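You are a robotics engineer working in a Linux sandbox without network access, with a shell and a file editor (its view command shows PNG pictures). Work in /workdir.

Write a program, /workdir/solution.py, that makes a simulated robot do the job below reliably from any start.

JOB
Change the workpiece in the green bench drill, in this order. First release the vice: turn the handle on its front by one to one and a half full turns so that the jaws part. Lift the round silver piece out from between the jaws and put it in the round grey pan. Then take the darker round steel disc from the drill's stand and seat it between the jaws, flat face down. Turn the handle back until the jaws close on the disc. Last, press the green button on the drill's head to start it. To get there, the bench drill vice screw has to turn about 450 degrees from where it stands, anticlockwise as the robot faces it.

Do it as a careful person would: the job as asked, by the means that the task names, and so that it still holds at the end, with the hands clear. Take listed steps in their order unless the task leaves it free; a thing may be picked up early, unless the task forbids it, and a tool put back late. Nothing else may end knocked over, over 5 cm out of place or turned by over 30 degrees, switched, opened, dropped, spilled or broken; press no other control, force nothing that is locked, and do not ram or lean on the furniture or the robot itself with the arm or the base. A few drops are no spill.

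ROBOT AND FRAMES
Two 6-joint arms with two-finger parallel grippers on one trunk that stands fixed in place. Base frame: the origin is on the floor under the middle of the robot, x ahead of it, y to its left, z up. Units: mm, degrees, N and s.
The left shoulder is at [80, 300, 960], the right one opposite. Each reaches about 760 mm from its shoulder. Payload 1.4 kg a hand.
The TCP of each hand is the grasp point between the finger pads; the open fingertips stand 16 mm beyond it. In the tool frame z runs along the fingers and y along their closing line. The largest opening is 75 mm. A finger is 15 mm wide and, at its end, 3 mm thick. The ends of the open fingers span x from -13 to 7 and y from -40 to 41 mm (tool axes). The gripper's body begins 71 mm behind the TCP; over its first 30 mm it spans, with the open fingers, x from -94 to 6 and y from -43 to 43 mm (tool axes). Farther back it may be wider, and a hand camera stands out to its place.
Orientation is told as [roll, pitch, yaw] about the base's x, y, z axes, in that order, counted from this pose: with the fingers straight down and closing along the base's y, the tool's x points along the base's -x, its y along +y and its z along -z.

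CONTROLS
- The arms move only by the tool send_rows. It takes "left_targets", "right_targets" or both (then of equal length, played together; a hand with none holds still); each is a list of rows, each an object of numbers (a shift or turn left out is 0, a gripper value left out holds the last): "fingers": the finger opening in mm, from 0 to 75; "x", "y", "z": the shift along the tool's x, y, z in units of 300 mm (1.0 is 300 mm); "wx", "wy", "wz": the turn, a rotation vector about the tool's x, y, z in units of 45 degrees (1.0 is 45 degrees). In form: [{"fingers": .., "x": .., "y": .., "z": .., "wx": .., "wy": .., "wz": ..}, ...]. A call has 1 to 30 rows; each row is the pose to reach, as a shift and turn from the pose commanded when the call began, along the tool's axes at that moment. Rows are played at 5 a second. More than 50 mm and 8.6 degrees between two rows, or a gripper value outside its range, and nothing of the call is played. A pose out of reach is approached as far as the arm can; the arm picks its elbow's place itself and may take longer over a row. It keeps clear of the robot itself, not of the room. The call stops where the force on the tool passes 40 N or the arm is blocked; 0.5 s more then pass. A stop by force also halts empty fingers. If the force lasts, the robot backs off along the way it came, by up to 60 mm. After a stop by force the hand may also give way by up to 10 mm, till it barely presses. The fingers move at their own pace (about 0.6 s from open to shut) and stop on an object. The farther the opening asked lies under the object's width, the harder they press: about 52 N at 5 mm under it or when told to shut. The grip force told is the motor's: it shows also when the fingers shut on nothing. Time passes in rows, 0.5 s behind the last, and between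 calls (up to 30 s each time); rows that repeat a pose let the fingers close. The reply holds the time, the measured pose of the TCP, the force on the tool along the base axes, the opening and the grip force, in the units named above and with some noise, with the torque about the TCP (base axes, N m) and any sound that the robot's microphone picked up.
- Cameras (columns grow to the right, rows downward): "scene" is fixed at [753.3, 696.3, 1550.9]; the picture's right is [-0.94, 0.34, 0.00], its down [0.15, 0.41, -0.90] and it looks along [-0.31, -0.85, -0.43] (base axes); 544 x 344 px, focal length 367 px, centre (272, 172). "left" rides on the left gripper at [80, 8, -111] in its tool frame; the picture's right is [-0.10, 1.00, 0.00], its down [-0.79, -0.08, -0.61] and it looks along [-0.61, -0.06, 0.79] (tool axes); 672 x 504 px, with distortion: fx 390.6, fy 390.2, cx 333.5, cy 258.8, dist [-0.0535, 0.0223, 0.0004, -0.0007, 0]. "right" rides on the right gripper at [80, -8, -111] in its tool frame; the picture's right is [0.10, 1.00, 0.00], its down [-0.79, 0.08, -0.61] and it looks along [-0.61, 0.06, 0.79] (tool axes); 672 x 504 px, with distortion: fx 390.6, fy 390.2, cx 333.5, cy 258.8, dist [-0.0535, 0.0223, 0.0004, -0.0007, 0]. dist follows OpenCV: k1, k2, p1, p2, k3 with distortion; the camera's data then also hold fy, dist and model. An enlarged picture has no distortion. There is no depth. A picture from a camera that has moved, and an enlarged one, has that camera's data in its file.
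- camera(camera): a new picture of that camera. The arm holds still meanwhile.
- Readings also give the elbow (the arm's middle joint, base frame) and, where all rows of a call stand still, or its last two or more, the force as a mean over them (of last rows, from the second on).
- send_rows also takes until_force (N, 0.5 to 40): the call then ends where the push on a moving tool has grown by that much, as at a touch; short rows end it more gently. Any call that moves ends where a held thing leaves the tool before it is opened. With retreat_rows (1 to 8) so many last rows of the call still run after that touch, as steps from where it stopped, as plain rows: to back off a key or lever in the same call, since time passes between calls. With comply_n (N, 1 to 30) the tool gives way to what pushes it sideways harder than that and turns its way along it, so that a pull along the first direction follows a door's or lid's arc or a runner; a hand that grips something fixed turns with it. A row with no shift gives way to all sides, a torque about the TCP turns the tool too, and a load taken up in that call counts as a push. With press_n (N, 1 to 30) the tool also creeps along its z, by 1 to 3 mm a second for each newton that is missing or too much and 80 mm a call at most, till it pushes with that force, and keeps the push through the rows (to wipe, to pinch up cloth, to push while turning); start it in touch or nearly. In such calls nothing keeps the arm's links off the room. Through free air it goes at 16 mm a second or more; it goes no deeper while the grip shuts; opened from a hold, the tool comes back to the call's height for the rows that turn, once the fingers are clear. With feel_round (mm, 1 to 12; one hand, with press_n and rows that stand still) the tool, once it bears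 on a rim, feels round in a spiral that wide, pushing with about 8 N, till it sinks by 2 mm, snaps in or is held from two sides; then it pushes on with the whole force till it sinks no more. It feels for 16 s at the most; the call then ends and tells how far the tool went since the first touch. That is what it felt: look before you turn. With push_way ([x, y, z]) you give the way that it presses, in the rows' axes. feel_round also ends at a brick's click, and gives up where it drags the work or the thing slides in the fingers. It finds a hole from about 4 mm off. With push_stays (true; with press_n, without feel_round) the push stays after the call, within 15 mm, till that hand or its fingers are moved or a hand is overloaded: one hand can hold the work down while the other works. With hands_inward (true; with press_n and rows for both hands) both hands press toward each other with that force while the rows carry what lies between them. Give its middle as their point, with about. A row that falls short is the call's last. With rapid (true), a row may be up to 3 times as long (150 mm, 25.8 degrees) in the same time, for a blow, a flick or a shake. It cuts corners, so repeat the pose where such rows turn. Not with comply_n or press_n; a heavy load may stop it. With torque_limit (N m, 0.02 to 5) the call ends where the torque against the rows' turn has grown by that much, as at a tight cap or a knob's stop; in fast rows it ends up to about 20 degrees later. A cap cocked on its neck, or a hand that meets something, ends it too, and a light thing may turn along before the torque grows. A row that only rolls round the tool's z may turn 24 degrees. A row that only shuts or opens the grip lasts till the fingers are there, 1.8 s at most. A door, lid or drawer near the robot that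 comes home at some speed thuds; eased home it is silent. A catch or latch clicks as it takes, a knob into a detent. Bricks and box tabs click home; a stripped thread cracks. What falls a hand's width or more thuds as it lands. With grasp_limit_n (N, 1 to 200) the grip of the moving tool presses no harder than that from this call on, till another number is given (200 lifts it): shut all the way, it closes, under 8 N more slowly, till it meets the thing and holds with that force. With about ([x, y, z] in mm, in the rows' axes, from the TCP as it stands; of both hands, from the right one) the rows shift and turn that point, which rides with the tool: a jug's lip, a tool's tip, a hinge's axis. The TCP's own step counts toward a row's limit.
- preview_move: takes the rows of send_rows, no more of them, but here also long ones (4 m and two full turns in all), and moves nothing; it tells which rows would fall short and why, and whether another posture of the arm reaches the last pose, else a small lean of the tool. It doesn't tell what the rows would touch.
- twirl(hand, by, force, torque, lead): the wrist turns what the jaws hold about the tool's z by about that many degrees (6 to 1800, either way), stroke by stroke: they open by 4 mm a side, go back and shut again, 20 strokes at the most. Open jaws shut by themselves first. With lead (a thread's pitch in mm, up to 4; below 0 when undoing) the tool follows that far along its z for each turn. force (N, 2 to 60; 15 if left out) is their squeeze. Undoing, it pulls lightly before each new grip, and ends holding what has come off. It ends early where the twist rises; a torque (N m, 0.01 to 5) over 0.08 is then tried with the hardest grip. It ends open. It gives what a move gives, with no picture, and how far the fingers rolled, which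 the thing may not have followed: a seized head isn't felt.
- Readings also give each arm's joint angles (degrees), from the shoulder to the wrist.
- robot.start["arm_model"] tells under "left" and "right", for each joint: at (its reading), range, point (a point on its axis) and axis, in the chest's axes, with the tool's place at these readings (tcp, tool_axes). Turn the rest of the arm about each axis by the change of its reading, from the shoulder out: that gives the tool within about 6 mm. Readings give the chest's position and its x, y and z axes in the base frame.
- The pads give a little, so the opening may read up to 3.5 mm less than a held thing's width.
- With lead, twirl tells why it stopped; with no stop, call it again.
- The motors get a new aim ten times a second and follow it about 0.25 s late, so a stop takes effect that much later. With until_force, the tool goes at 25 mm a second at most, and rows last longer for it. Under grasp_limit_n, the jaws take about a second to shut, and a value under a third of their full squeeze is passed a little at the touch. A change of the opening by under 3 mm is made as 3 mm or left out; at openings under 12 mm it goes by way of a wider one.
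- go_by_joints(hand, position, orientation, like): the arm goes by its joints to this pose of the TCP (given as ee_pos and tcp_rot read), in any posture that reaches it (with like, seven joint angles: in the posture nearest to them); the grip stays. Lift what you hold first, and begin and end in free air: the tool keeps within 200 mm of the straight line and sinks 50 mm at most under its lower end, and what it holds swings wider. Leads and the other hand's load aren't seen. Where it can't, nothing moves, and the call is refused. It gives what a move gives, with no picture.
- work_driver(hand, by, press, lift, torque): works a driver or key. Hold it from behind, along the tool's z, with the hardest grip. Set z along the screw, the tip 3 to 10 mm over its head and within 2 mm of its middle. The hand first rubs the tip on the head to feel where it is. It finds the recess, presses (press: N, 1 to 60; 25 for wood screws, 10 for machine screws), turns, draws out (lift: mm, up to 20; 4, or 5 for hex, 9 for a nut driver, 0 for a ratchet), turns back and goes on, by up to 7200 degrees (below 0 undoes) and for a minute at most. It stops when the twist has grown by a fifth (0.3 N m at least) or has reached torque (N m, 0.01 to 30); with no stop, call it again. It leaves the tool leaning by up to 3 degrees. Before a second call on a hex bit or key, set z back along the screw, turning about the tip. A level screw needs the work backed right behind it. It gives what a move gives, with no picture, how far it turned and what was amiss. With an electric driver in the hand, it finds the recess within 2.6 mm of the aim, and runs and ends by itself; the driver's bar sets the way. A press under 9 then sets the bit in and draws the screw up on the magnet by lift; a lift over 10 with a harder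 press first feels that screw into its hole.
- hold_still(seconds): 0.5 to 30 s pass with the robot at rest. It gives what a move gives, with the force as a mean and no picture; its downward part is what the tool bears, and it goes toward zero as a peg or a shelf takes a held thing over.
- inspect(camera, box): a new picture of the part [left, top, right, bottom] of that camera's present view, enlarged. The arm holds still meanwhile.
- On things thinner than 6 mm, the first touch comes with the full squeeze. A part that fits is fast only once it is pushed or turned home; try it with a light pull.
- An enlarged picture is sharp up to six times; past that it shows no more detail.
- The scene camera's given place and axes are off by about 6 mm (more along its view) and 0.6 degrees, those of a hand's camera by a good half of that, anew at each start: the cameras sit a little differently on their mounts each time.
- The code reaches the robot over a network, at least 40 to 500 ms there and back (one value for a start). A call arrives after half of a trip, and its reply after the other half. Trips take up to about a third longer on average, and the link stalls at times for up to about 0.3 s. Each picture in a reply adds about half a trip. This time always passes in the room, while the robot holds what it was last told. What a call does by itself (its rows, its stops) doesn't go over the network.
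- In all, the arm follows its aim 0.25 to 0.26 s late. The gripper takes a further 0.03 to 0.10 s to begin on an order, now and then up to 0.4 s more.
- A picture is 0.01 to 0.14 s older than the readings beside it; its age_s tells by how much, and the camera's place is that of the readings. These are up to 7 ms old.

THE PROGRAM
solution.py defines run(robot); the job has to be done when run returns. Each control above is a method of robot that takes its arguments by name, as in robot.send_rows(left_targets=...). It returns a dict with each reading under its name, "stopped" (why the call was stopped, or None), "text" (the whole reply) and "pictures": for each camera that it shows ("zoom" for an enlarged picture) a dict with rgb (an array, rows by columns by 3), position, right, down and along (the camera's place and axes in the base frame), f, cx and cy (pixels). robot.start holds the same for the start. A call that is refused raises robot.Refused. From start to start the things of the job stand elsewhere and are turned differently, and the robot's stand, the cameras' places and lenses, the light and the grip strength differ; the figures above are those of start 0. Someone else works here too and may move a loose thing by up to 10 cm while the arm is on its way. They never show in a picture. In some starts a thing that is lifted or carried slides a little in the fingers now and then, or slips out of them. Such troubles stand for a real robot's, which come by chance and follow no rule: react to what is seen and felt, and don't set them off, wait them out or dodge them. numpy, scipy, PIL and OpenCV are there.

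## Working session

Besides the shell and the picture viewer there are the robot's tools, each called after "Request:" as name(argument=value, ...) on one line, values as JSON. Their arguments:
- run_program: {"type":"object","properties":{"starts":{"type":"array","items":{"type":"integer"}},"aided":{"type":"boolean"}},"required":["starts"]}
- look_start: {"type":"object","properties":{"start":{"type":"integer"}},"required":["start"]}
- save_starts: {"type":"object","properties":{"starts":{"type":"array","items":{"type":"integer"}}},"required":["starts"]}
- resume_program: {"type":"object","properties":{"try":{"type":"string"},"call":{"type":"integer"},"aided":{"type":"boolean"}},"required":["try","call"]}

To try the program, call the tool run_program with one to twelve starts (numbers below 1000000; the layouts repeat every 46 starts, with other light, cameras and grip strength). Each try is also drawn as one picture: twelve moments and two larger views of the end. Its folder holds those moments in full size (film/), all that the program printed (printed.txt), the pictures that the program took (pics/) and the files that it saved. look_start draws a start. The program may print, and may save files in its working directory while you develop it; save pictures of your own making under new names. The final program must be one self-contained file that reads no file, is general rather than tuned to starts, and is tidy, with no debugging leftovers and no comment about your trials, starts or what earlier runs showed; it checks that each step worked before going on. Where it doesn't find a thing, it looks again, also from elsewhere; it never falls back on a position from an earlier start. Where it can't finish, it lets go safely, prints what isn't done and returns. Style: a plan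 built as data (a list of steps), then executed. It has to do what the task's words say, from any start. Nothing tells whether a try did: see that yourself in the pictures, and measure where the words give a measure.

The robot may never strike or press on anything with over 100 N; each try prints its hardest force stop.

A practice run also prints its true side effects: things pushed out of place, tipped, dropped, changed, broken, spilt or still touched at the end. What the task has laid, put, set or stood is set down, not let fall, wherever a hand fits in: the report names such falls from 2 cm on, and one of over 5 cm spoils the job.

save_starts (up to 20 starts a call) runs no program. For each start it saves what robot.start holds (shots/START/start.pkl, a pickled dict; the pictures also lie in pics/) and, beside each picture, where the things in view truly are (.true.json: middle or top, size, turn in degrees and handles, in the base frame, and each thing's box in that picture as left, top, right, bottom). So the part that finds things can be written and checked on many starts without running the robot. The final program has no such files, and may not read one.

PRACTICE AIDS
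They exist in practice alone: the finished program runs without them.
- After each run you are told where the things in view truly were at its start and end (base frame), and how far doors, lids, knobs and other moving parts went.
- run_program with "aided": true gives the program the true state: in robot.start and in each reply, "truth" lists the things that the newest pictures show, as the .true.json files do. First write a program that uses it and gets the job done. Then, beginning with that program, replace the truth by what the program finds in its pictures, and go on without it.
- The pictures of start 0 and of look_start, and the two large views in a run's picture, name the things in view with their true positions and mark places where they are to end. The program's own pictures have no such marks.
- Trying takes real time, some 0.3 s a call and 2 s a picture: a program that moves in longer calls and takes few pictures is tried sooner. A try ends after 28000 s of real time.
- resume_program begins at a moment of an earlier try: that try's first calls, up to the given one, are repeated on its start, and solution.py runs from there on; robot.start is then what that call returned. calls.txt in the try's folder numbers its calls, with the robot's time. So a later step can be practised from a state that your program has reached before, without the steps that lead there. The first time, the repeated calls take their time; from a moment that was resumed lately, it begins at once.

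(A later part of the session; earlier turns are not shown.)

```bash
cd /workdir && cat src/40_arm.py src/50_control.py
```

```text
# ---------------------------------------------------------------- arms

TOOL_DOWN = np.diag([-1.0, 1.0, -1.0])
TURNING_JOINTS = [0, 1, 3, 4, 5, 6]
DIRECTIONS = unit(np.r_[[Z, -Z], lathe((0, 0, 0), Z, [(0, 1)], 24), lathe((0, 0, 0), Z, [(1, 1), (-1, 1)], 8),
                        lathe((0, 0, 0), Z, [(2.4, 1), (-2.4, 1), (1, 2.4), (-1, 2.4)], 4)]).astype(np.float32)


def tool_axes(azimuth, tilt, roll=0.0):
    """Fingers tilted from straight down toward an azimuth, then rolled about themselves."""
    return turn(azimuth * Z) @ turn(-tilt * Y) @ TOOL_DOWN @ turn(roll * Z)


def between(start, end, millimetres, degrees):
    """Poses along the straight way from start (left out) to end, in steps no longer than given."""
    vector, way = turn_vector(end[:3, :3] @ start[:3, :3].T), end[:3, 3] - start[:3, 3]
    count = int(max(np.linalg.norm(way) / millimetres, np.linalg.norm(vector) / degrees)) + 1
    return [pose(turn(vector * k / count) @ start[:3, :3], start[:3, 3] + way * k / count) for k in range(1, count + 1)]


def beads(start, end, radius, count):
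    start, end = np.append(start, radius), np.append(end, radius)
    return start + np.arange(count)[:, None] / max(count - 1, 1) * (end - start)


class Obstacles:
    """Quick, slightly pessimistic distances from spheres to convex solids."""

    def __init__(self, solids):
        self.extents = np.array([(solid.points @ DIRECTIONS.T).max(0) for solid in solids], np.float32)
        self.low = np.array([solid.points.min(0) for solid in solids], np.float32).T[..., None]
        self.high = np.array([solid.points.max(0) for solid in solids], np.float32).T[..., None]

    def clearance(self, spheres, horizon=30.0):
        """The least distance of any of the spheres (rows of x, y, z, radius), if it is under the horizon."""
        columns = np.ascontiguousarray(spheres.T, np.float32)
        centres, radii = columns[:3, None], columns[3]
        solid, sphere = np.nonzero(np.maximum(self.low - centres, centres - self.high).max(0) - radii < horizon)
        if not len(solid):
            return horizon
        gaps = (columns[:3, sphere].T @ DIRECTIONS.T - self.extents[solid]).max(1) - radii[sphere]
        return min(horizon, float(gaps.min()))


class Kinematics:
    """One arm's chain of six joints, in the base frame."""

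    def __init__(self, start, name):
        model = start['arm_model'][name]
        chest = pose(np.array(start['chest axes']).T, start['chest position'])
        self.home = np.array(model['at'])[TURNING_JOINTS]
        self.low, self.high = np.array(model['range'])[TURNING_JOINTS].T
        self.points = carry(chest, np.array(model['point'])[TURNING_JOINTS])
        self.axes = unit(np.array(model['axis'])[TURNING_JOINTS] @ chest[:3, :3].T)
        self.tool = chest @ pose(Rotation.from_matrix(np.array(model['tool_axes']).T).as_matrix(), model['tcp'])
        twists = np.zeros((6, 4, 4))
        twists[:, :3, :3] = np.cross(np.eye(3), self.axes[:, None])
        twists[:, :3, 3] = np.cross(self.points, self.axes)
        self.twists, self.squares = twists, twists @ twists
        self.wrist = self.points[5] + self.axes[5] * (self.axes[5] @ (self.points[4] - self.points[5]))
        self.limbs = np.diff(self.points[1:4], axis=0)
        self.straight = self.home[2] - angle_about(self.axes[2], *self.limbs)
        self.low[2] = max(self.low[2], self.straight)

    def chain(self, joints):
        """The tool's pose, and a point and the direction of each joint's axis."""
        angles = np.radians(joints - self.home)[:, None, None]
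        links = np.eye(4) + np.sin(angles) * self.twists + (1 - np.cos(angles)) * self.squares
        for k in range(1, 6):
            links[k] = links[k - 1] @ links[k]
        points = (links[:, :3, :3] @ self.points[..., None])[..., 0] + links[:, :3, 3]
        return links[5] @ self.tool, points, (links[:, :3, :3] @ self.axes[..., None])[..., 0]

    def posture(self, target):
        """The joint angles that put the tool at the target, whatever their ranges; None if it is too far away."""
        motion, (waist, pitch, _, _, side, roll) = target @ inverse(self.tool), self.axes
        first = angle_about(waist, self.wrist - self.points[0], carry(motion, self.wrist) - self.points[0])
        motion = swing(-first * waist, self.points[0]) @ motion
        pointing = motion[:3, :3] @ roll
        total = angle_about(pitch, roll, pointing)
        reach = carry(motion, self.wrist) - turn(total * pitch) @ (self.wrist - self.points[3]) - self.points[1]
        upper, lower = np.linalg.norm(self.limbs, axis=1)
        bend = (reach @ reach - upper ** 2 - lower ** 2) / (2 * upper * lower)
        if abs(bend) > 1:
            return None
        third = self.straight + np.degrees(np.arccos(bend)) - self.home[2]
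        second = angle_about(pitch, self.limbs[0] + turn(third * pitch) @ self.limbs[1], reach)
        fifth = angle_about(side, roll, turn(-total * pitch) @ pointing)
        sixth = angle_about(roll, side, turn(-fifth * side) @ turn(-total * pitch) @ motion[:3, :3] @ side)
        return wrap(self.home + (first, second, third, total - second - third, fifth, sixth))

    def solve(self, target, near, forward=None, spare=3.0, slack=0.5):
        """Joint angles in their ranges, near the given ones, that put the tool within the slack of the target, or None."""
        joints = np.array(near, float)
        for _ in range(40):
            tool, points, axes = (forward or self.chain)(joints)
            miss = np.append(target[:3, 3] - tool[:3, 3], 200 * cv2.Rodrigues(target[:3, :3] @ tool[:3, :3].T)[0])
            if miss @ miss < 0.01:
                return joints
            jacobian = np.hstack([cross(axes, tool[:3, 3] - points), 200 * axes])
            step = np.degrees(np.linalg.solve(jacobian @ jacobian.T + 60 * np.eye(6), jacobian @ miss))
            step *= min(1, 25 / np.abs(step).max())
            before, joints = joints, np.clip(joints + step, self.low + spare, self.high - spare)
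            if np.abs(joints - before).max() < 0.003:
                break
        return joints if miss @ miss < slack ** 2 else None


def hand_spheres(opening, camera):
    """Spheres that cover the gripper, in the tool's frame."""
    finger = np.concatenate([
        beads((4.5, 1.5, 14), (4.5, 2, -58), 2, 13), beads((-4, 1.5, 14), (-45, 3, -31), 2, 11),
        beads((2.5, 3.5, -10), (2.5, 21, -54), 4, 6), beads((-24, 3.5, -10), (-56, 20, -45), 4, 6),
        beads((-56, 6, -45), (-88, 6, -56), 7, 4), beads((-88, 20, -56), (-2, 20, -62), 8, 6)])
    finger[:, 1] += opening / 2
    palm = [beads((x, -36, -71), (x, 36, -71), 12, 5) for x in (-5, -31, -57, -83)]
    return np.concatenate([finger, finger * (1, -1, 1, 1), *palm, beads((-44, 0, -100), (-44, 0, -175), 31, 4),
                           beads((-82, 0, -98), (-82, 0, -98), 20, 1), beads((0, 0, camera[2]), camera, 7, 8),
                           beads(camera, camera, 17, 1)])


def link_spheres(chain):
    """Spheres that cover the upper arm, the forearm and the wrist, in the frame of the chain."""
    tool, points, _ = chain
    wrist = carry(tool, (-44, 0, -170))
    outward = unit(points[4] - carry(tool, (-44, 0, -167)))
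    return np.concatenate([beads((points[1] + 2 * points[2]) / 3, points[2], 42, 3), beads(points[2], points[3], 42, 7)[1:],
                           beads(wrist + 45 * outward, wrist + 66 * outward, 39, 2)])


def arm_solids(chain, opening, camera):
    """The whole arm as solids, in the frame of the chain."""
    tool, points, _ = chain
    spheres = link_spheres(chain)
    limbs = [(points[1], points[2], 40), (points[2], points[3], 40), (spheres[-2, :3], spheres[-1, :3], 37),
             (carry(tool, (-20, 0, camera[2])), carry(tool, camera), 12)]
    return moved(hand_solids(opening), tool) + [
        Solid('arm', 'plain', np.r_[ball(start, radius, 8), ball(end, radius, 8)]) for start, end, radius in limbs]


def find_way(start, goal, free, low, high, random):
    """A list of joint postures from start to goal whose straight connections are free, or None."""
    def passable(a, b):
        count = int(np.abs(b - a).max() / 1.5) + 2
        order = sorted(range(1, count), key=lambda k: -(k & -k))
        return all(free(a + (b - a) * k / count) for k in order)

    def grow(tree, toward, stride):
        nearest = int(np.argmin(np.abs(np.array([node for node, _ in tree]) - toward).sum(1)))
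        way = toward - tree[nearest][0]
        node = tree[nearest][0] + way * min(1, stride / max(np.abs(way).max(), 1e-9))
        if free(node) and passable(tree[nearest][0], node):
            tree.append((node, nearest))
            return True
        return False

    def trace(tree):
        nodes, at = [], len(tree) - 1
        while at is not None:
            nodes.append(tree[at][0])
            at = tree[at][1]
        return nodes

    if passable(start, goal):
        return [start, goal]
    trees = [[(start, None)], [(goal, None)]]
    for attempt in range(900):
        this, other = trees[attempt % 2], trees[1 - attempt % 2]
        around = start + (goal - start) * random.random() + random.normal(0, 18 + attempt / 20, 6)
        if grow(this, np.clip(around, low, high), 14) and grow(other, this[-1][0], 360):
            way = trace(trees[0])[::-1] + trace(trees[1])[1:]
            for _ in range(40):
                first, last = sorted(random.integers(0, len(way), 2))
                if last - first > 1 and passable(way[first], way[last]):
                    way = way[:first + 1] + way[last:]
            return way
    return None


# ---------------------------------------------------------------- moving and looking with one arm

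DEAD_BAND = np.array([0.15, 0.7, 0.5, 0.45, 0.28, 0.25])    # degrees by which friction holds each joint back
STIFFNESS = np.array([1400, 1400, 1400, 190, 190, 190])     # newton millimetres a degree
# An arm's errors: where the drill stands (6), what its joints read (6), how its hand sits on the wrist (6).
ARM_ERROR = np.array([13, 13, 2, 0.3, 0.3, 0.8] + [1.5] * 6 + [2, 2, 2, 1.2, 1.2, 1.2])
ARM_DRIFT = np.array([0] * 6 + [0.16] * 6 + [0.8, 0.8, 0.8, 0.1, 0.1, 0.1])
WIDE_OPEN = 75.0
FAST, LADEN, STEADY, GENTLE = (30, 6), (20, 4), (10, 3), (4, 1.5)   # millimetres and degrees a row


class Setback(Exception):
    """Something did not go as planned."""


class Arm:
    """An arm with its camera. Its poses are true ones in the drill's frame, as far as its looks have taught it."""

    def __init__(self, robot, name, random):
        self.robot, self.name, self.random = robot, name, random
        self.kinematics = Kinematics(robot.start, name)
        self.lead, self.bias, self.held, self.weight = np.zeros(6), np.zeros(6), None, 0.0
        self.read(robot.start)
        self.goal = self.aim = self.last_look = self.joints
        view = View(robot.start['pictures'][name])
        self.stated_mount = inverse(view.pose) @ self.kinematics.chain(self.joints)[0]
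        fingers = hand_solids(self.opening)
        fit = align([view], lambda values: [moved(fingers, nudge(values) @ self.stated_mount)],
                    lambda solid: solid.name == 'finger', [3, 3, 3.5, 0.3, 0.3, 0.3], None, (24, 16, 8, 4, 3))
        self.mount = nudge(fit.values) @ self.stated_mount
        self.camera = inverse(self.mount)[:3, 3]

    def start_from(self, drill):
        self.to_drill, self.calibrated = inverse(drill), False
        self.learn(np.zeros(len(ARM_ERROR)), np.diag(ARM_ERROR ** 2))

    def learn(self, errors, doubt):
        self.errors, self.doubt = errors, doubt
        self.frame, self.seat = nudge(errors[:6], HUB / (2, 1, 1)) @ self.to_drill, nudge(errors[12:])

    def read(self, reply):
        rotation = Rotation.from_euler('xyz', reply[self.name + '_tcp_rot'], degrees=True).as_matrix()
        self.joints = np.array(reply[self.name + '_joint angles'])[TURNING_JOINTS]
        self.refine(pose(rotation @ TOOL_DOWN, reply[self.name + '_ee_pos']))
        self.opening = reply[self.name + '_gripper_width']
        self.reply = reply

    def refine(self, stated_tool):
        joints = self.kinematics.solve(stated_tool, self.joints, spare=-10)
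        self.joints = self.joints if joints is None else joints

    def rebase(self, share=1.0):
        """In free air: go on from where the arm is, and take a share of its miss as a lasting one."""
        self.goal, self.bias = self.joints, self.bias + share * (self.goal - self.joints)

    def chain(self, joints):
        tool, points, axes = self.kinematics.chain(joints + self.errors[6:12])
        return self.frame @ tool @ self.seat, carry(self.frame, points), axes @ self.frame[:3, :3].T

    def tool(self):
        return self.chain(self.joints)[0]

    def force(self):
        return self.frame[:3, :3] @ self.reply[self.name + '_contact_force']

    def sag(self, joints, push=0.0):
        """Degrees by which each joint gives under the weight that the hand carries and the push that it gives."""
        tool, points, axes = self.chain(joints)
        return -np.cross(axes, tool[:3, 3] - points) @ (self.weight * Z + push) / STIFFNESS

    def solids(self):
        return arm_solids(self.chain(self.joints), self.opening, self.camera)

    def hand(self):
        """Spheres that cover the hand and what it holds, in the tool's frame."""
        load = [] if self.held is None else [[(*self.held.centre, 25)]]
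        return np.concatenate([hand_spheres(self.opening, self.camera)] + load)

    def spheres(self, joints, hand):
        """The arm's spheres in a posture, with those of the hand given in the tool's frame."""
        chain = self.chain(joints)
        return np.r_[np.c_[carry(chain[0], hand[:, :3]), hand[:, 3]], link_spheres(chain)]

    def postures(self, poses, spare=3.0):
        """A posture for each of the poses, with so many degrees to spare at every joint; None if one is out of reach."""
        kinematics, found = self.kinematics, []
        for target in poses:
            joints = kinematics.posture(inverse(self.frame) @ target @ inverse(self.seat))
            if joints is None:
                return None
            found.append(joints - self.errors[6:12])
            if (found[-1] < kinematics.low + spare).any() or (found[-1] > kinematics.high - spare).any():
                return None
        return found

    def leeway(self, joints):
        """Degrees to the nearest end of a joint's range, or millimetres to the full stretch if those are fewer."""
        stretch = ((joints[2] - self.kinematics.straight) / 7.2) ** 2
        return min(stretch, np.minimum(joints - self.kinematics.low, self.kinematics.high - joints).min())

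    def send(self, rows, **options):
        try:
            reply = self.robot.send_rows(**{self.name + '_targets': rows}, **options)
        except self.robot.Refused as refusal:
            raise Setback(f'a move was refused: {refusal}')
        self.read(reply)
        if reply['stopped']:
            self.goal, self.aim, self.lead, self.bias = self.joints, self.joints - self.sag(self.joints), np.zeros(6), np.zeros(6)
        return reply['stopped']

    def follow(self, postures, eagerness=3.0, push=0.0):
        """Go through the postures, one a row, leading each joint by its friction and its load."""
        aims = [self.kinematics.chain(self.aim)[0]]
        for posture in postures:
            self.lead = np.clip(self.lead + eagerness * (posture - self.goal), -DEAD_BAND, DEAD_BAND)
            self.goal, self.aim = posture, posture + self.lead + self.bias - self.sag(posture, push)
            aims += between(aims[-1], self.kinematics.chain(self.aim)[0], 45, 8)
        for first in range(1, len(aims), 30):
            steps = [inverse(aims[first - 1]) @ aim for aim in aims[first:first + 30]]
            rows = [np.r_[step[:3, 3] / 300, turn_vector(step[:3, :3]) / 45].tolist() for step in steps]
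            stopped = self.send([dict(zip(('x', 'y', 'z', 'wx', 'wy', 'wz'), row)) for row in rows])
            if stopped:
                raise Setback(f'the {self.name} arm was stopped: {stopped}')

    def sweep(self, way, pace):
        """Go straight, by the joints, from each posture of the way to the next."""
        postures, last = [], self.chain(way[0])[0]
        for start, end in zip(way, way[1:]):
            fine = np.linspace(start, end, int(np.abs(end - start).max() / 0.25) + 2)[1:]
            for number, posture in enumerate(fine, 1):
                tool = self.chain(posture)[0]
                if number == len(fine) or len(between(last, tool, *pace)) > 1:
                    postures.append(posture)
                    last = tool
        self.follow(postures)

    def trace(self, poses):
        """Go through the poses, one a row, or as near to them as the arm can stretch."""
        postures = [self.goal]
        for target in poses:
            postures.append(self.kinematics.solve(target, postures[-1], self.chain, 0.5, 12.0))
            if postures[-1] is None:
                raise Setback(f'the {self.name} arm cannot follow its way')
        self.follow(postures[1:])

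    def glide(self, poses, pace):
        """Go straight from where the tool is aimed through each of the poses."""
        corners = [self.chain(self.goal)[0]] + list(poses)
        self.trace([step for pair in zip(corners, corners[1:]) for step in between(*pair, *pace)])

    def slide(self, vector, pace=GENTLE):
        self.glide([shift(vector) @ self.chain(self.goal)[0]], pace)

    def settle(self, target, limits):
        """In free air: bring the tool to the target, within limits along the drill's axes."""
        weights, bias = 1 / np.r_[limits, 2.0, 2.0, 2.0], self.bias
        for attempt in range(9):
            tool, points, axes = self.chain(self.joints)
            miss = weights * np.r_[target[:3, 3] - tool[:3, 3], turn_vector(target[:3, :3] @ tool[:3, :3].T)]
            self.rebase()
            if np.abs(miss[:3]).max() < 1 + attempt // 6 and np.abs(miss[3:]).max() < 1.5 + attempt // 6:
                return
            jacobian = weights * np.c_[np.radians(np.cross(axes, tool[:3, 3] - points)), axes]
            step = np.linalg.solve(jacobian @ jacobian.T + 0.15 * np.eye(6), jacobian @ miss)
            self.follow([self.goal + step * (0.65 if attempt else 0.8)], 1.3)
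        self.bias = bias
        self.follow([self.joints])
        raise Setback(f'something is in the way of the {self.name} hand')

    def relax(self):
        """Stop pressing on whatever the hand touches."""
        self.sweep([self.goal, self.joints], STEADY)

    def fingers(self, opening):
        self.send([{'fingers': opening}])
        return self.opening

    def look(self, solids, blockers):
        """Take a picture, and learn the arm's errors from how the drill lies in it."""
        view = View(self.robot.camera(camera=self.name)['pictures'][self.name])
        self.refine(view.pose @ self.stated_mount)
        travel = min(1.0, 0.3 + np.abs(self.joints - self.last_look).max() / 30)
        errors, doubt, self.last_look = self.errors, self.doubt + np.diag(ARM_DRIFT ** 2) * travel, self.joints
        expected, columns = self.mount @ inverse(self.tool()), []
        for step in np.eye(len(errors)) * 0.01:
            self.learn(errors + step, doubt)
            change = self.mount @ inverse(self.tool()) @ inverse(expected)
            columns.append(np.r_[change[:3, 3], turn_vector(change[:3, :3])] / 0.01)
        jacobian = np.array(columns).T
        spread = jacobian @ doubt @ jacobian.T
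        hand = moved(hand_solids(self.opening), self.mount) + moved(blockers, expected)
        load = [] if self.held is None else [self.held.moved(self.mount)]
        fit = lock_on(view, moved(solids, expected), hand + load, is_matched, spread, self.random)
        self.learn(errors, doubt)
        sure = fit.support > 0.25 and fit.count > 80
        if sure:
            self.calibrated = True
            gain = doubt @ jacobian.T @ np.linalg.inv(spread)
            self.learn(errors + gain @ fit.values, doubt - gain @ (spread - fit.covariance) @ gain.T)
        return Sight(view, self.mount @ inverse(self.tool()), hand, sure)
```

```bash
cd /workdir && cat src/60_bench.py src/70_worker.py
```

```text
# ---------------------------------------------------------------- what is known of the work

CRANK_PARTS = {solid.name for solid in CRANK}
STANDING, LYING = [None], list(range(0, 180, 20))
SKY = 1e5 * Z
# Loose things may be anywhere on the stand, so the arms travel above this layer.
CLUTTER = Solid('clutter', 'plain', block((-400, 400), (-235, 235), (730, 812))).moved(STAND_POSE)


def site_of(place):
    return {SEAT: 'jaws', DECK: 'deck', PAN_FLOOR: 'pan'}.get(place[2], 'stand')


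class Bench:
    """The vice's state and the loose things' places (under their middles) and, if they lie, headings, in the drill's frame."""

    def __init__(self):
        self.crank = self.crank_at_start = None
        self.places, self.headings = {}, dict.fromkeys(TOPS)

    def note(self, name, place, heading=None):
        self.places[name], self.headings[name] = place, heading

    def pose(self, name):
        return shift(self.places[name]) @ stance(name, self.headings[name])

    def turned(self):
        return 0.0 if self.crank_at_start is None else self.crank - self.crank_at_start

    def travel(self):
        return self.turned() * SCREW_LEAD / 360

    def gap(self):
        return FIXED_FACE - SLIDING_FACE + self.travel()

    def solids(self, without=()):
        solids = DRILL + SURROUNDINGS + moved(SLIDING_JAW, shift(-self.travel() * X))
        if self.crank is not None:
            solids += moved(CRANK, crank_pose(self.crank))
        for name in self.places:
            solids += moved(PAN if name == 'pan' else [PIECES[name]], self.pose(name))
        return [solid for solid in solids if solid.name not in without]

    def spots(self, site):
        """Where a piece may be stood at a site: [(drawback, place)]."""
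        if site == 'jaws':
            return [(0, np.array([FIXED_FACE - self.gap() / 2, 0, SEAT]))]
        if site == 'deck':
            return [(drawback, np.array([x - self.travel(), 0, DECK])) for drawback, x in ((0, -116), (3, -141), (3, -95))]
        middle = np.r_[self.places['pan'][:2], PAN_FLOOR]
        outward = unit((middle - HUB * (0.75, 0, 0)) * (1, 1, 0))
        return [(0, middle), (3, middle + 12 * outward)] + [(6, middle + 24 * turn(angle * Z) @ outward) for angle in (0, -45, 45)]

    def resting_places(self, name):
        """Every place where a thing could be standing."""
        stand = carry(STAND_POSE, grid(np.arange(-396, 200, 4), np.arange(-232, 236, 4), [STAND_TOP]))
        radius = TOPS[name].points[:, 0].max()
        places = [stand[(stand[:, 0] < -100 - radius) | (abs(stand[:, 1]) > 112 + radius)]]
        if name != 'pan':
            plate = grid(np.arange(-96, 130, 4), np.arange(-108, 110, 4), [BASE_TOP])
            places += [plate[np.hypot(plate[:, 0] + 40, plate[:, 1]) > 95],
                       grid(np.arange(-168, -70, 3) - self.travel(), np.arange(-42, 43, 3), [DECK]),
                       grid(np.arange(FIXED_FACE - self.gap() + 20, FIXED_FACE - 18.5, 2), np.arange(-42, 43, 2), [SEAT])]
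            if 'pan' in self.places:
                middle, floor = self.places['pan'], grid(np.arange(-45, 46, 3), np.arange(-45, 46, 3), [PAN_FLOOR - STAND_TOP])
                places[0] = places[0][np.linalg.norm(places[0] - middle, axis=1) > 80]
                places.append(middle + floor[np.hypot(floor[:, 0], floor[:, 1]) < 46])
            for other in set(PIECES) & set(self.places) - {name}:
                places = [part[np.linalg.norm(part - self.places[other], axis=1) > 36] for part in places]
        return np.concatenate(places)

    def hazards(self, places):
        """How badly a piece would fall from each of the places: worst onto an edge, or from high up into the pan."""
        solids = [solid for solid in self.solids() if solid.points[:, 2].min() < DECK]
        rays = (places[:, None] + lathe(-SKY, Z, [(0, 6), (0, 24), (0, 45)], 8)).reshape(-1, 3)
        drops = np.minimum(cast(solids, SKY, unit(rays))[1] - np.linalg.norm(rays, axis=1), STAND_TOP).reshape(len(places), -1)
        ragged = 0.2 + 0.2 * (np.ptp(drops, axis=1) > 6) + 0.3 * (np.ptp(drops[:, :16], axis=1) > 6)
        over_pan = np.linalg.norm((places - self.places.get('pan', np.inf))[:, :2], axis=1) < 70
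        return np.minimum(drops.max(1) / 150, 1.3) * ragged + 0.5 * over_pan * (drops[:, 0] > 48)

    def search(self, sight, name, near=None, within=np.inf, kinds=None):
        """Finds of a thing in a sight, best first. The kinds are the headings to try, for standing and for lying."""
        places, others = self.resting_places(name), self.solids(without={name})
        if near is not None:
            places = places[np.linalg.norm(places - near, axis=1) < within]
        kinds = kinds or [STANDING] + [LYING] * (name in PIECES)
        finds = [find for headings in kinds for find in sight.search(name, others, places, headings)
                 if find.heading is None or site_of(find.place) != 'jaws']
        return sorted(finds, key=lambda find: -find.merit)

    def check(self, sight, name, place, heading, within):
        """Seek a thing as it is thought to be: the find, and the share of it that the sight could show."""
        share = sight.face(figure(name, heading).moved(shift(place)), self.solids(without={name}))[1].mean()
        finds = self.search(sight, name, place, within, [[heading]]) if share > 0.25 else []
        return finds[0] if finds else Find(0.0, place, heading), share

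    def measure_crank(self, sight, within):
        """Find the crank's angle within so many degrees of the one expected. Tells how well it was seen."""
        others, expected = self.solids(without=CRANK_PARTS), self.crank or 0.0
        angles, rest, field = expected + np.arange(-within, within + 1, 5.0), sight.scene(others), sight.view.edge_field(2)
        scores = []
        for angle in angles:
            solids = moved(CRANK, sight.to_camera @ crank_pose(angle)) + rest
            outline = Outline(sight.view, solids, lambda solid: solid.name in CRANK_PARTS, 3)
            scores.append(outline.scores(sight.view, field, solids, [np.eye(4)])[0] if len(outline.owner) else 0.0)
        fits = [(angle, sight.fit(lambda values: moved(CRANK, shift(values[1:]) @ crank_pose(angle + values[0])), others, [5, 1, 1, 1]))
                for angle in angles[best_apart(angles[:, None], scores, 14, 3)]]
        angle, fit = max(fits, key=lambda entry: entry[1].support * entry[1].count ** 0.5)
        if fit.support > 0.25 and fit.count > 15:
            self.crank = angle + fit.values[0]
            return fit
        return None


# ---------------------------------------------------------------- getting about and finding things

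GAZE = turn(-22 * Y) @ Z                # a line of sight past the fingertips, in the tool's frame
VICE = np.array([-110.0, 0.0, 915.0])
SEARCH_TARGETS = [np.array([-60, 0, SEAT]), *carry(STAND_POSE, np.r_[grid((-330, -190), (-160, 0, 160), [STAND_TOP]),
                                                                    grid((-40, 110), (-190, 190), [STAND_TOP])])]
CHANCE, LIKELY = 0.15, 0.28             # merits that anything may reach, and that suggest the thing sought
PROOF = 0.42                            # merit beyond chance, over several sights, that proves it
JAWS_LIKENESS = 0.1                     # merit that the edges of the empty jaws add


class Cell:
    """Both arms at the bench: planning their ways, and looking for things."""

    def __init__(self, robot):
        self.robot, self.random = robot, np.random.default_rng(0)
        self.bench, self.arms, self.active, self.setbacks = Bench(), [], None, 0
        self.lost_at, self.doubted = VICE, np.inf

    def choose(self, options, complaint=''):
        """The best of (merit, arm, ...) options. After setbacks, chance has a say, so that tries differ."""
        options = list(options)
        if not options:
            raise Setback(complaint)
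        return max(options, key=lambda option: option[0] + 4 * (option[1] is self.active)
                   + 3 * min(self.setbacks, 3) * self.random.random())[1:]

    def obstacles(self, arm, without=(), clutter=False):
        """What the arm has to keep clear of while the other one is at rest."""
        resting = [solid for other in self.arms if other is not arm
                   for solid in arm_solids(other.chain(other.kinematics.home), WIDE_OPEN, other.camera)]
        return Obstacles(self.bench.solids(without) + moved(TRUNK, arm.frame) + resting + [CLUTTER] * clutter)

    def travel(self, arm, goal, opening=None):
        """Bring the arm to a posture by a free way, after the other has gone to rest."""
        if self.active not in (None, arm):
            self.rest()
        self.active = arm
        if opening is not None and abs(arm.opening - opening) > 2:
            arm.fingers(opening)
        obstacles, hand = self.obstacles(arm, clutter=True), arm.hand()
        ends = [(end, obstacles.clearance(arm.spheres(end, hand), 60)) for end in (arm.joints, goal)]

        def free(joints):
            needed = min([margin] + [room - 1.5 + 1.5 * np.abs(joints - end).max() for end, room in ends])
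            return obstacles.clearance(arm.spheres(joints, hand), margin) >= needed

        for margin in (25, 14) if arm.calibrated else (55, 40):
            way = find_way(arm.joints, goal, free, arm.kinematics.low + 6, arm.kinematics.high - 6, self.random)
            if way:
                arm.rebase(0.3)
                return arm.sweep(way, FAST if arm.held is None else LADEN)
        raise Setback(f'the {arm.name} arm has no free way')

    def reach(self, arm, tool, opening=None):
        """Travel to a pose of the tool."""
        postures = arm.postures([tool], 0.0)
        if not postures:
            raise Setback(f'the {arm.name} arm does not reach so far')
        self.travel(arm, postures[0], opening)

    def rest(self):
        if self.active:
            self.travel(self.active, self.active.kinematics.home)
        self.active = None

    def look(self, arm):
        others = [solid for other in self.arms if other is not arm for solid in other.solids()]
        return arm.look(self.bench.solids(), others)

    def viewpoints(self, arm, target, distance, without, used):
        """Options (merit, arm, posture) from which the arm's camera sees the target, if possible from a new side."""
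        obstacles, hand, solids = self.obstacles(arm, clutter=True), arm.hand(), self.bench.solids(without)
        marks = lathe(target, Z, [(0, 18), (-8, 18)], 6)
        for azimuth, tilt, farther in grid(np.arange(-120, 121, 20), np.arange(0, 61, 15), (0, 110)):
            axes = tool_axes(azimuth, tilt)
            gaze = axes @ GAZE
            eye = target - (distance + farther) * gaze
            postures = arm.postures([pose(axes, eye - axes @ arm.camera)], spare=8)
            if postures and obstacles.clearance(arm.spheres(postures[0], hand), 60) > (25 if arm.calibrated else 55):
                share = np.mean(cast(solids, eye, unit(marks - eye))[1] > np.linalg.norm(marks - eye, axis=1) - 5)
                novelty = min([0.4] + [np.linalg.norm(unit(target - sight.eye()) - gaze) for sight in used])
                merit = 30 * share + 15 * unit(VICE - eye) @ gaze + 20 * min(0.7, -gaze[2]) + 30 * novelty - farther / 20
                yield merit - 20 * (-gaze[2] < GRAZING) * bool(without & set(TOPS)) - np.abs(postures[0] - arm.joints).mean() / 5, arm, postures[0]

    def view(self, target, without, arms=None, distance=290, used=()):
        """Take a camera to where it sees the target, if there is such a place, and look. A laden arm does all the looking."""
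        arms = arms or [arm for arm in self.arms if arm.held] or self.arms
        options = [option for arm in arms for option in self.viewpoints(arm, target, distance, without, used)]
        if not options:
            return None
        arm, posture = self.choose(options)
        self.travel(arm, posture)
        return self.look(arm)

    def calibrate(self, arm):
        """Have the arm learn where the drill is, unless it knows."""
        if not arm.calibrated:
            self.view(VICE, CRANK_PARTS, [arm], 340)
        if not arm.calibrated:
            raise Setback(f'the {arm.name} hand does not see the drill')

    def overview(self):
        """An enlarged view of the stand from the fixed camera."""
        region = self.scene.view.project(carry(self.scene.to_camera, block((-400, -50), (-220, 180), (STAND_TOP, JAW_TOP))))
        low, high = np.clip([region.min(0), region.max(0)], 0, self.scene.view.size)
        zoom = View(self.robot.inspect(camera='scene', box=[int(edge) for edge in (*low, *high)])['pictures']['zoom'])
        robot = [solid for arm in self.arms for solid in arm.solids()] + moved(TRUNK, self.arms[0].frame)
        return Sight(zoom, self.scene.to_camera, moved(robot, self.scene.to_camera))

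    def sights(self, name, known, used):
        """Views in which to seek a thing: where it was, from the fixed camera, then in the pan and all over the stand."""
        if known is not None:
            yield self.view(known + TOPS[name].centre, {name})
        if not any(arm.held for arm in self.arms):
            self.rest()
        yield self.overview()
        pan = [self.bench.places['pan'] + 30 * Z] if 'pan' in self.bench.places else []
        last = self.lost_at if known is None else known
        for target in pan + sorted(SEARCH_TARGETS, key=lambda target: np.linalg.norm((target - last)[:2])):
            yield self.view(target, {name}, distance=340, used=used)

    def evidence(self, sights, name, find):
        """How much the sights together speak for a find, and how the best of them has it."""
        checks = [self.bench.check(sight, name, find.place, find.heading, 8) for sight in sights]
        clearest = max((find for find, _ in checks), key=lambda find: find.merit)
        chance = CHANCE + JAWS_LIKENESS * (site_of(find.place) == 'jaws')
        return clearest._replace(merit=sum(find.merit - chance * share for find, share in checks))

    def locate(self, name):
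        """Find a loose thing and note how it rests. Looks are added, from other sides, until the evidence is enough."""
        bench, sights = self.bench, []
        known = bench.places.pop(name, None)
        for sight in filter(None, self.sights(name, known, sights)):
            sights.append(sight)
            if known is not None:
                find, _ = bench.check(sight, name, known, bench.headings[name], 14)
                if find.merit > LIKELY:
                    return bench.note(name, find.place, find.heading)
            suspects = [find for find in bench.search(sight, name)[:4] if find.merit > CHANCE]
            for closer in (True, True, True, False) if suspects else ():
                find = max((self.evidence(sights, name, find) for find in suspects), key=lambda find: find.merit)
                if find.merit > PROOF and len(sights) > 1:
                    return bench.note(name, find.place, find.heading)
                worth = closer and find.merit > LIKELY - CHANCE
                close_up = worth and self.view(find.place + TOPS[name].centre, {name}, distance=240, used=sights)
                if not close_up:
                    break
                sights.append(close_up)
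                suspects += bench.search(close_up, name, find.place, 40)[:2]
        raise Setback(f'the {name} is nowhere to be seen')

    def recognise(self, sight, name):
        """Note where exactly a thing is. It is a setback if the sight shows its place without it, unless that was checked before."""
        place = self.bench.places[name]
        find, share = self.bench.check(sight, name, place, self.bench.headings[name], 14)
        if find.merit > CHANCE:
            self.bench.note(name, find.place, find.heading)
        elif share > 0.5 and find.merit < CHANCE / 2 and np.linalg.norm(place - self.doubted) > 10:
            self.doubted = place
            raise Setback(f'the {name} is not seen where it was')

    def find_crank(self, within):
        sight = self.view(HUB, CRANK_PARTS, distance=260)
        if not sight or not self.bench.measure_crank(sight, within):
            raise Setback('the handle of the vice is not in view')

    def survey(self):
        """Find the drill, its handle and the loose things."""
        self.rest()
        picture = self.robot.camera(camera='scene') if self.setbacks else self.robot.start
        view, robot = View(picture['pictures']['scene']), list(TRUNK)
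        for name in ('left', 'right'):
            kinematics = Kinematics(self.robot.start, name)
            robot += arm_solids(kinematics.chain(kinematics.home), WIDE_OPEN, (80, 0, -111))
        fit, drill = find_drill(view, robot)[0]
        if fit.support < 0.25:
            raise Setback('the drill is not in view')
        self.scene = Sight(view, nudge(fit.values) @ inverse(view.pose) @ drill, [])
        self.arms = self.arms or [Arm(self.robot, name, self.random) for name in ('left', 'right')]
        for arm in self.arms:
            arm.start_from(drill)
        self.bench, sight = Bench(), self.overview()
        self.bench.note('silver piece', self.bench.spots('jaws')[0][1])
        for name in ('pan', 'steel disc'):
            finds = [find for find in self.bench.search(sight, name, kinds=[STANDING]) if site_of(find.place) == 'stand']
            if finds and finds[0].merit > PROOF:
                self.bench.note(name, finds[0].place)
        for arm in self.arms:
            self.calibrate(arm)
        self.find_crank(180)
        self.bench.crank_at_start = self.bench.crank
        for name in ('pan', 'steel disc'):
            if name not in self.bench.places:
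                self.locate(name)
```

```bash
cd /workdir && sed -n 1,300p src/80_skills.py
```

```text
# ---------------------------------------------------------------- the work

PEG = HUB + (-28, 0, CRANK_RADIUS)      # where the peg is thickest, with the crank upright
PEG_IN_HAND = np.array([-3.0, 0.0, 2.0])
FINGERTIP = np.array([(FINGER_EDGE, 0, FINGER_END), (-5.5, 0, FINGER_END)])
DIAMETER = 2 * PIECE_RADIUS
PLAY = 18.0                             # by how much the fingers open wider than what they take
OPEN_FOR_PEG, OPEN_FOR_PIECE = 42.0, DIAMETER + PLAY
ALL_SIDES = [(0, azimuth) for azimuth in range(-165, 181, 15)]
RIMS = {SEAT: JAW_TOP, PAN_FLOOR: STAND_TOP + 40}
# Grips on a standing piece: the fingers' tilt and the grip's drawback; for level ones also how far along the fingers
# its axis is, for steep ones how high the tips are over its foot.
LEVEL_GRIPS = [(80, 0, 5), (75, 2, 5), (85, 4, 5), (70, 5, 5), (84, 7, 10), (88, 11, 11.5)]
STEEP_GRIPS = [(30, 0, 5), (15, 0, 5), (0, 0, 5), (42, 0, 5), (-20, 0, 5), (50, 1, 5), (56, 2, 5), (50, 2, 8), (56, 3, 11)]
# Pushes with the shut fingers: the angle from where they point toward their straight edge, and the length.
SHOVES = [(90, 40), (90, 70), (45, 40), (0, 40), (-30, 40)]
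SKIM = 5                                # how much higher a piece is carried than it has to be lifted
SLIDE = 15                              # room left under a piece that may have slid down in the fingers
FAIR = 18                               # the merit of a transfer that is worth making
ROUGHLY, CLOSELY = (3.5, 3.5, 6.0), (1.5, 1.5, 2.5)


def peg_grip(angle, tilt, roll):
    """The tool's pose on the peg with the crank at an angle; roll is about the screw, counted like that angle."""
    axes = turn(-roll * X) @ tool_axes(0, tilt)
    return pose(axes, carry(crank_pose(angle), PEG) - axes @ PEG_IN_HAND)


def drawn_back(tool, distance):
    return tool @ shift(-distance * Z)


def at_height(tool, height):
    return shift((height - tool[2, 3]) * Z) @ tool


def tip_height(tool):
    return carry(tool, FINGERTIP)[:, 2].min()


def with_tips_at(tool, height):
    return shift((height - tip_height(tool)) * Z) @ tool


def piece_grip(tilt, height, along):
    """The tool's pose in the frame of a standing piece, whose axis crosses the fingers so far along them."""
    axes = tool_axes(0, tilt)
    return with_tips_at(pose(axes, -axes @ (0.5, 0, along)), height)


def piece_grips(name, sites):
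    """The grips [(drawback, pose)] that may serve at all of the sites. The less of the piece they hold, the worse."""
    top = PIECE_HEIGHT[name]
    steep = [(drawback + 2.5 * max(0, 15 + height - top), piece_grip(tilt, height, 8.5)) for tilt, drawback, height in STEEP_GRIPS]
    level = [(drawback, piece_grip(tilt, top - 11.5, along)) for tilt, drawback, along in LEVEL_GRIPS]
    return steep * ('jaws' not in sites) + level * (sites <= {'jaws', 'deck'})


def load_spheres(name, grip, lowest=2):
    """Spheres along both rims of a gripped piece, in the tool's frame."""
    rims = lathe((0, 0, 0), Z, [(lowest, 18), (PIECE_HEIGHT[name], 18)], 12)
    return np.c_[carry(inverse(grip), rims), np.full(len(rims), 2)]


def squared(name, azimuth, width, lying):
    """A piece's pose at its place once fingers from an azimuth have closed on its rim or, if it lies, maybe on its faces."""
    return stance(name, azimuth + 90 * (width != DIAMETER)) if lying else pose(turn(azimuth * Z))


def way_in(grip, place, azimuth, back, up):
    """Tool poses that lead to a grip on a piece at a place: waiting, over the rim around it, and there."""
    floor, there = place[2], pose(turn(azimuth * Z), place) @ grip
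    over = shift((RIMS.get(floor, floor) - floor + 11) * Z) @ there
    waiting = drawn_back(there, back)
    waiting[2, 3] = max(waiting[2, 3], over[2, 3]) + up
    return waiting, over, with_tips_at(there, JAW_TOP + 5) if floor == SEAT else there


def way_past(piece, tool):
    """Tool poses for leaning a held piece on the stand and leaving it: waiting, there, out from under it, and clear."""
    there = shift((STAND_TOP - carry(tool, piece.points)[:, 2].min()) * Z) @ tool
    out = shift(tool[:3, 2] * (-50, -50, 0)) @ there
    return shift(75 * Z) @ there, there, out, shift(75 * Z) @ out


def best(options):
    return max(options, default=None, key=lambda option: option[0])


def top_merit(options):
    return max((option[0] for option in options), default=-np.inf)


class Worker(Cell):
    """The steps of the job."""

    def __init__(self, robot):
        super().__init__(robot)
        self.way_out, self.grip, self.sideways, self.fallen, self.fumbles = [], None, False, False, 0

    def back_out(self):
        way, self.way_out = self.way_out, []
        if way:
            self.active.glide(way, STEADY)

    def strokes(self, arm, by):
        """Options (merit, arm, tilt, roll, degrees) for turning the crank with one grip, by at most so much."""
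        obstacles, hand = self.obstacles(arm, CRANK_PARTS | {'hub', 'neck'}, True), hand_spheres(OPEN_FOR_PEG, arm.camera)
        start, turns = self.bench.crank, np.linspace(0, by, int(abs(by) // 10) + 2)
        for tilt, roll in grid((85, 70, 55), np.arange(-100, 41, 20) * np.sign(by)):
            room = 30.0
            for number, degrees in enumerate(turns):
                grip = peg_grip(start + degrees, tilt, roll + degrees)
                postures = arm.postures([drawn_back(grip, 60), grip], spare=7)
                room = postures and min([room] + [obstacles.clearance(arm.spheres(joints, hand)) for joints in postures])
                if not postures or room < 8:
                    break
                if number:
                    yield abs(degrees) / 4 + room / 3 + tilt / 15, arm, tilt, roll, degrees

    def crank_in_hand(self, arm):
        """The crank's angle as the hand on its peg tells it."""
        _, y, z = carry(arm.tool(), PEG_IN_HAND) - HUB
        return self.bench.crank + wrap(np.degrees(np.arctan2(y, z)) - self.bench.crank)

    def stroke(self, by):
        """Take the peg, turn the crank by as much of the angle as one grip allows, and let go. Tells if it stalled."""
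        bench = self.bench
        arm, tilt, roll, degrees = self.choose((option for arm in self.arms for option in self.strokes(arm, np.clip(by, -200, 200))),
                                               'the handle is out of reach')
        planned, waiting = bench.crank, drawn_back(peg_grip(bench.crank, tilt, roll), 60)
        self.reach(arm, waiting, OPEN_FOR_PEG)
        if not bench.measure_crank(self.look(arm), 20):
            self.find_crank(90)
            self.reach(arm, waiting, OPEN_FOR_PEG)
            self.look(arm)
        if abs(bench.crank - planned) > 12:
            self.find_crank(90)
            raise Setback('the handle is not where it should be')
        start = bench.crank
        grip = peg_grip(start, tilt, roll)
        arm.settle(drawn_back(grip, 55), ROUGHLY)
        self.way_out = [drawn_back(grip, 60)]
        arm.glide([grip], STEADY)
        arm.settle(grip, (2.0, 2.5, 2.5))
        if not 10 < arm.fingers(0.0) < 22:
            raise Setback('the fingers missed the handle')
        offset, stalled, self.way_out = self.crank_in_hand(arm) - start, False, []
        for part in np.array_split(np.linspace(0, degrees, int(abs(degrees) // 5) + 2)[1:], int(abs(degrees) // 30) + 1):
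            arm.trace([peg_grip(start + step, tilt, roll + step) for step in part])
            bench.crank = self.crank_in_hand(arm) - offset
            stalled = abs(start + part[-1] - bench.crank) > 20
            if stalled:
                break
        self.leave_crank(arm)
        return stalled

    def leave_crank(self, arm):
        arm.relax()
        arm.fingers(OPEN_FOR_PEG)
        arm.glide([drawn_back(arm.tool(), 60)], STEADY)
        self.bench.measure_crank(self.look(arm), 40)

    def open_vice(self, least, most):
        """Turn the handle anticlockwise until it is between so many degrees from where it stood."""
        while self.bench.turned() < least:
            if self.stroke((least + most) / 2 - self.bench.turned()):
                raise Setback('the handle does not turn')

    def close_vice(self):
        """Turn the handle clockwise until the jaws stop it, which has to be at the width of the disc."""
        while self.bench.gap() > DIAMETER - 2.5:
            if self.stroke(-200):
                break
        if abs(self.bench.gap() - DIAMETER) > 2:
            raise Setback('the jaws did not stop at the disc')

    def gauge(self, arm, name, opening):
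        """A measure of the room that the arm has in a posture, aside from a piece. Fingertips need less of it."""
        obstacles, hand = self.obstacles(arm, {name}), hand_spheres(opening, arm.camera)

        def room(joints):
            spheres = arm.spheres(joints, hand)
            fine = spheres[:, 3] < 5
            return min(obstacles.clearance(spheres[~fine], 23) - 3, 3 * obstacles.clearance(spheres[fine], 6) + 3)
        return room

    def approaches(self, arm, name, grip, place, sides=ALL_SIDES, opening=OPEN_FOR_PIECE):
        """Options (merit, arm, place, (azimuth, back, up)) for reaching a piece at a place with a grip."""
        room, near, far = self.gauge(arm, name, opening), self.obstacles(arm, {name}), self.obstacles(arm, clutter=True)
        load, (spare, least) = load_spheres(name, grip, 6), (1.5, -2) if arm.held else (4, 0)
        hand = np.r_[hand_spheres(opening, arm.camera), load]
        for drawback, azimuth in sides:
            _, over, there = way_in(grip, place, azimuth, 0, 0)
            postures = arm.postures([there, over], spare)
            inner = min(map(room, postures)) if postures else least
            for back, up in ((70, 4), (110, 4), (110, 35), (150, 20), (45, 45)) if inner > least else ():
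                waiting = way_in(grip, place, azimuth, back, up)[0]
                outer = arm.postures(between(over, waiting, 25, 10), spare)
                if outer:
                    passage = min(min(room(joints), 3 * near.clearance(arm.spheres(joints, load)[:len(load)], 7)) for joints in outer)
                    aloft = far.clearance(arm.spheres(outer[-1], hand), 20)
                    seen = carry(arm.mount @ inverse(waiting), place + PIECE_HEIGHT[name] * Z)
                    framed = np.clip(30 + np.degrees(np.arctan2(seen[1], seen[2])), 0, 10)
                    if min(passage, aloft) > least:
                        leeway = min(map(arm.leeway, postures + outer))
                        merit = min(inner, passage, 2 * leeway) + aloft / 4 + min(leeway, 25) / 3 + framed - back / 60
                        yield merit - drawback, arm, place, (azimuth, back, up)

    def placings(self, arm, name, grip, spots):
        for drawback, spot in spots:
            for merit, *rest in self.approaches(arm, name, grip, spot):
                yield merit - drawback, *rest

    def transfers(self, name, place, spots):
        """Options (merit, arm, grip, route) for taking a piece at a place so that it can be stood at one of the spots."""
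        sites = {site_of(spot) for _, spot in spots} | {site_of(place)}
        for arm, (drawback, grip) in itertools.product(self.arms, piece_grips(name, sites)):
            take = best(self.approaches(arm, name, grip, place))
            put = take and best(self.placings(arm, name, grip, spots))
            if put:
                yield min(take[0], put[0]) + (take[0] + put[0]) / 10 - drawback, arm, grip, take[3]

    def open_spots(self, name):
        """Spots on the stand with room for a piece, around them and above: [(drawback, place)]."""
        things = Obstacles(self.bench.solids({name, 'stand'}))
        for spot in carry(STAND_POSE, grid(np.arange(-335, -100, 45), np.arange(-170, 171, 48), [STAND_TOP])):
            space = things.clearance(beads(spot + 20 * Z, spot + 150 * Z, 0, 5), 80)
            if space > 45:
                yield (80 - space) / 4, spot

    def stages(self, name, candidates, spots, least=-np.inf):
        """Up to three of the candidate spots, from which a piece can be taken on to one of the given spots."""
        rated = ((drawback, stage, top_merit(self.transfers(name, stage, spots)))
                 for drawback, stage in sorted(candidates, key=lambda candidate: candidate[0]))
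        return list(itertools.islice(((drawback + max(0, 35 - onward), stage) for drawback, stage, onward in rated if onward > least), 3))

    def shoves(self, arm, name, place):
        """Ways (drawback, from, to, end) of pushing a standing piece along with the edge or the tip of the shut fingers."""
        things = self.obstacles(arm, {name, 'stand', 'base'} if place[2] == BASE_TOP else {name, 'stand'})
        for azimuth, roll, (bearing, length) in itertools.product(range(-165, 181, 15), (90, -90), SHOVES):
            ahead, edge = turn(azimuth * Z) @ X, bearing == 90
            way = turn(bearing * np.cross(ahead, tool_axes(azimuth, 0, roll)[:, 0])) @ ahead
            start, end = place + 12 * edge * ahead + 7 * Z - (PIECE_RADIUS + 9) * way, place + length * way
            inside = (abs(carry(inverse(STAND_POSE), end)[:2]) < STAND_HALF - 45).all()
            if inside and things.clearance(beads(place + 10 * way + 10 * Z, end + 10 * Z, PIECE_RADIUS, 4)) > 4:
                for axes in (tool_axes(azimuth, tilt, roll) for tilt in (30, 40, 50, 56, 62, 70)):
                    beside = pose(axes, start - axes @ (FINGERTIP.mean(0) + 6 * np.sign(bearing) * X))
                    yield 0 if edge else 10, beside, shift((length + 9) * way) @ beside, end

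    def pushes(self, arm, name, place):
        """Options (merit, arm, poses, end) for getting a piece from a place to stand more in the open."""
        room, things = self.gauge(arm, name, 0.0), self.obstacles(arm, {name, 'stand', 'base'})
        for drawback, beside, pushed, end in self.shoves(arm, name, place):
            postures = arm.postures([beside], spare=4)
            if postures and room(postures[0]) > 0:
                poses = [drawn_back(beside, 120), beside, pushed, drawn_back(shift(8 * unit(beside[:3, 3] - pushed[:3, 3])) @ pushed, 120)]
                postures = arm.postures(poses[:1] + [step for pair in zip(poses, poses[1:]) for step in between(*pair, 25, 10)], 4)
                merit = postures and min(min(room(joints), 2 * arm.leeway(joints)) for joints in postures)
                if postures and merit > 0:
                    yield merit - drawback + things.clearance(beads(end + 30 * Z, end + 150 * Z, 0, 5), 70) / 4, arm, poses, end

    def useful_pushes(self, name, spots, least):
        """The first of as few pushes as bring a piece to where it can be taken to one of the spots with more than some merit."""
        visited, frontier, found = [self.bench.places[name]], [(self.bench.places[name], None)], []
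        while frontier and not found and len(visited) < 40:
            starts, frontier = frontier, []
            for place, earlier in starts:
                options = [option for arm in self.arms for option in self.pushes(arm, name, place)]
                for merit, arm, poses, end in sorted(options, key=lambda option: -option[0]):
                    if np.linalg.norm(visited - end, axis=1).min() > 20:
                        first, onward = earlier or (merit, arm, poses, end), top_merit(self.transfers(name, end, spots))
                        visited.append(end)
                        frontier.append((end, first))
                        if onward > least:
                            found.append((min(merit, first[0]) + min(onward, 2 * FAIR), *first[1:]))
        return found

    def push(self, name, arm, poses, end):
        """Push a piece that cannot be gripped well as it is, so that it stands at the end."""
        place = self.bench.places[name]
        self.reach(arm, poses[0], 0.0)
        self.recognise(self.look(arm), name)
        waiting, beside, pushed, clear = (shift(self.bench.places[name] - place) @ tool for tool in poses)
        arm.settle(waiting, ROUGHLY)
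        self.way_out = [waiting]
        arm.glide([drawn_back(beside, 30)], STEADY)
        arm.settle(drawn_back(beside, 30), (2.0, 2.0, 3.5))
        arm.glide([beside], STEADY)
        arm.settle(beside, (2.5, 2.5, 2.5))
        arm.glide([pushed], GENTLE)
        self.bench.places[name] = self.bench.places[name] + end - place
        self.way_out = [clear @ shift(120 * Z), clear]
        self.back_out()

    def pick(self, arm, name, grip, route, width=DIAMETER):
        """Take a piece where it has a width, and lift it clear."""
        bench = self.bench
```

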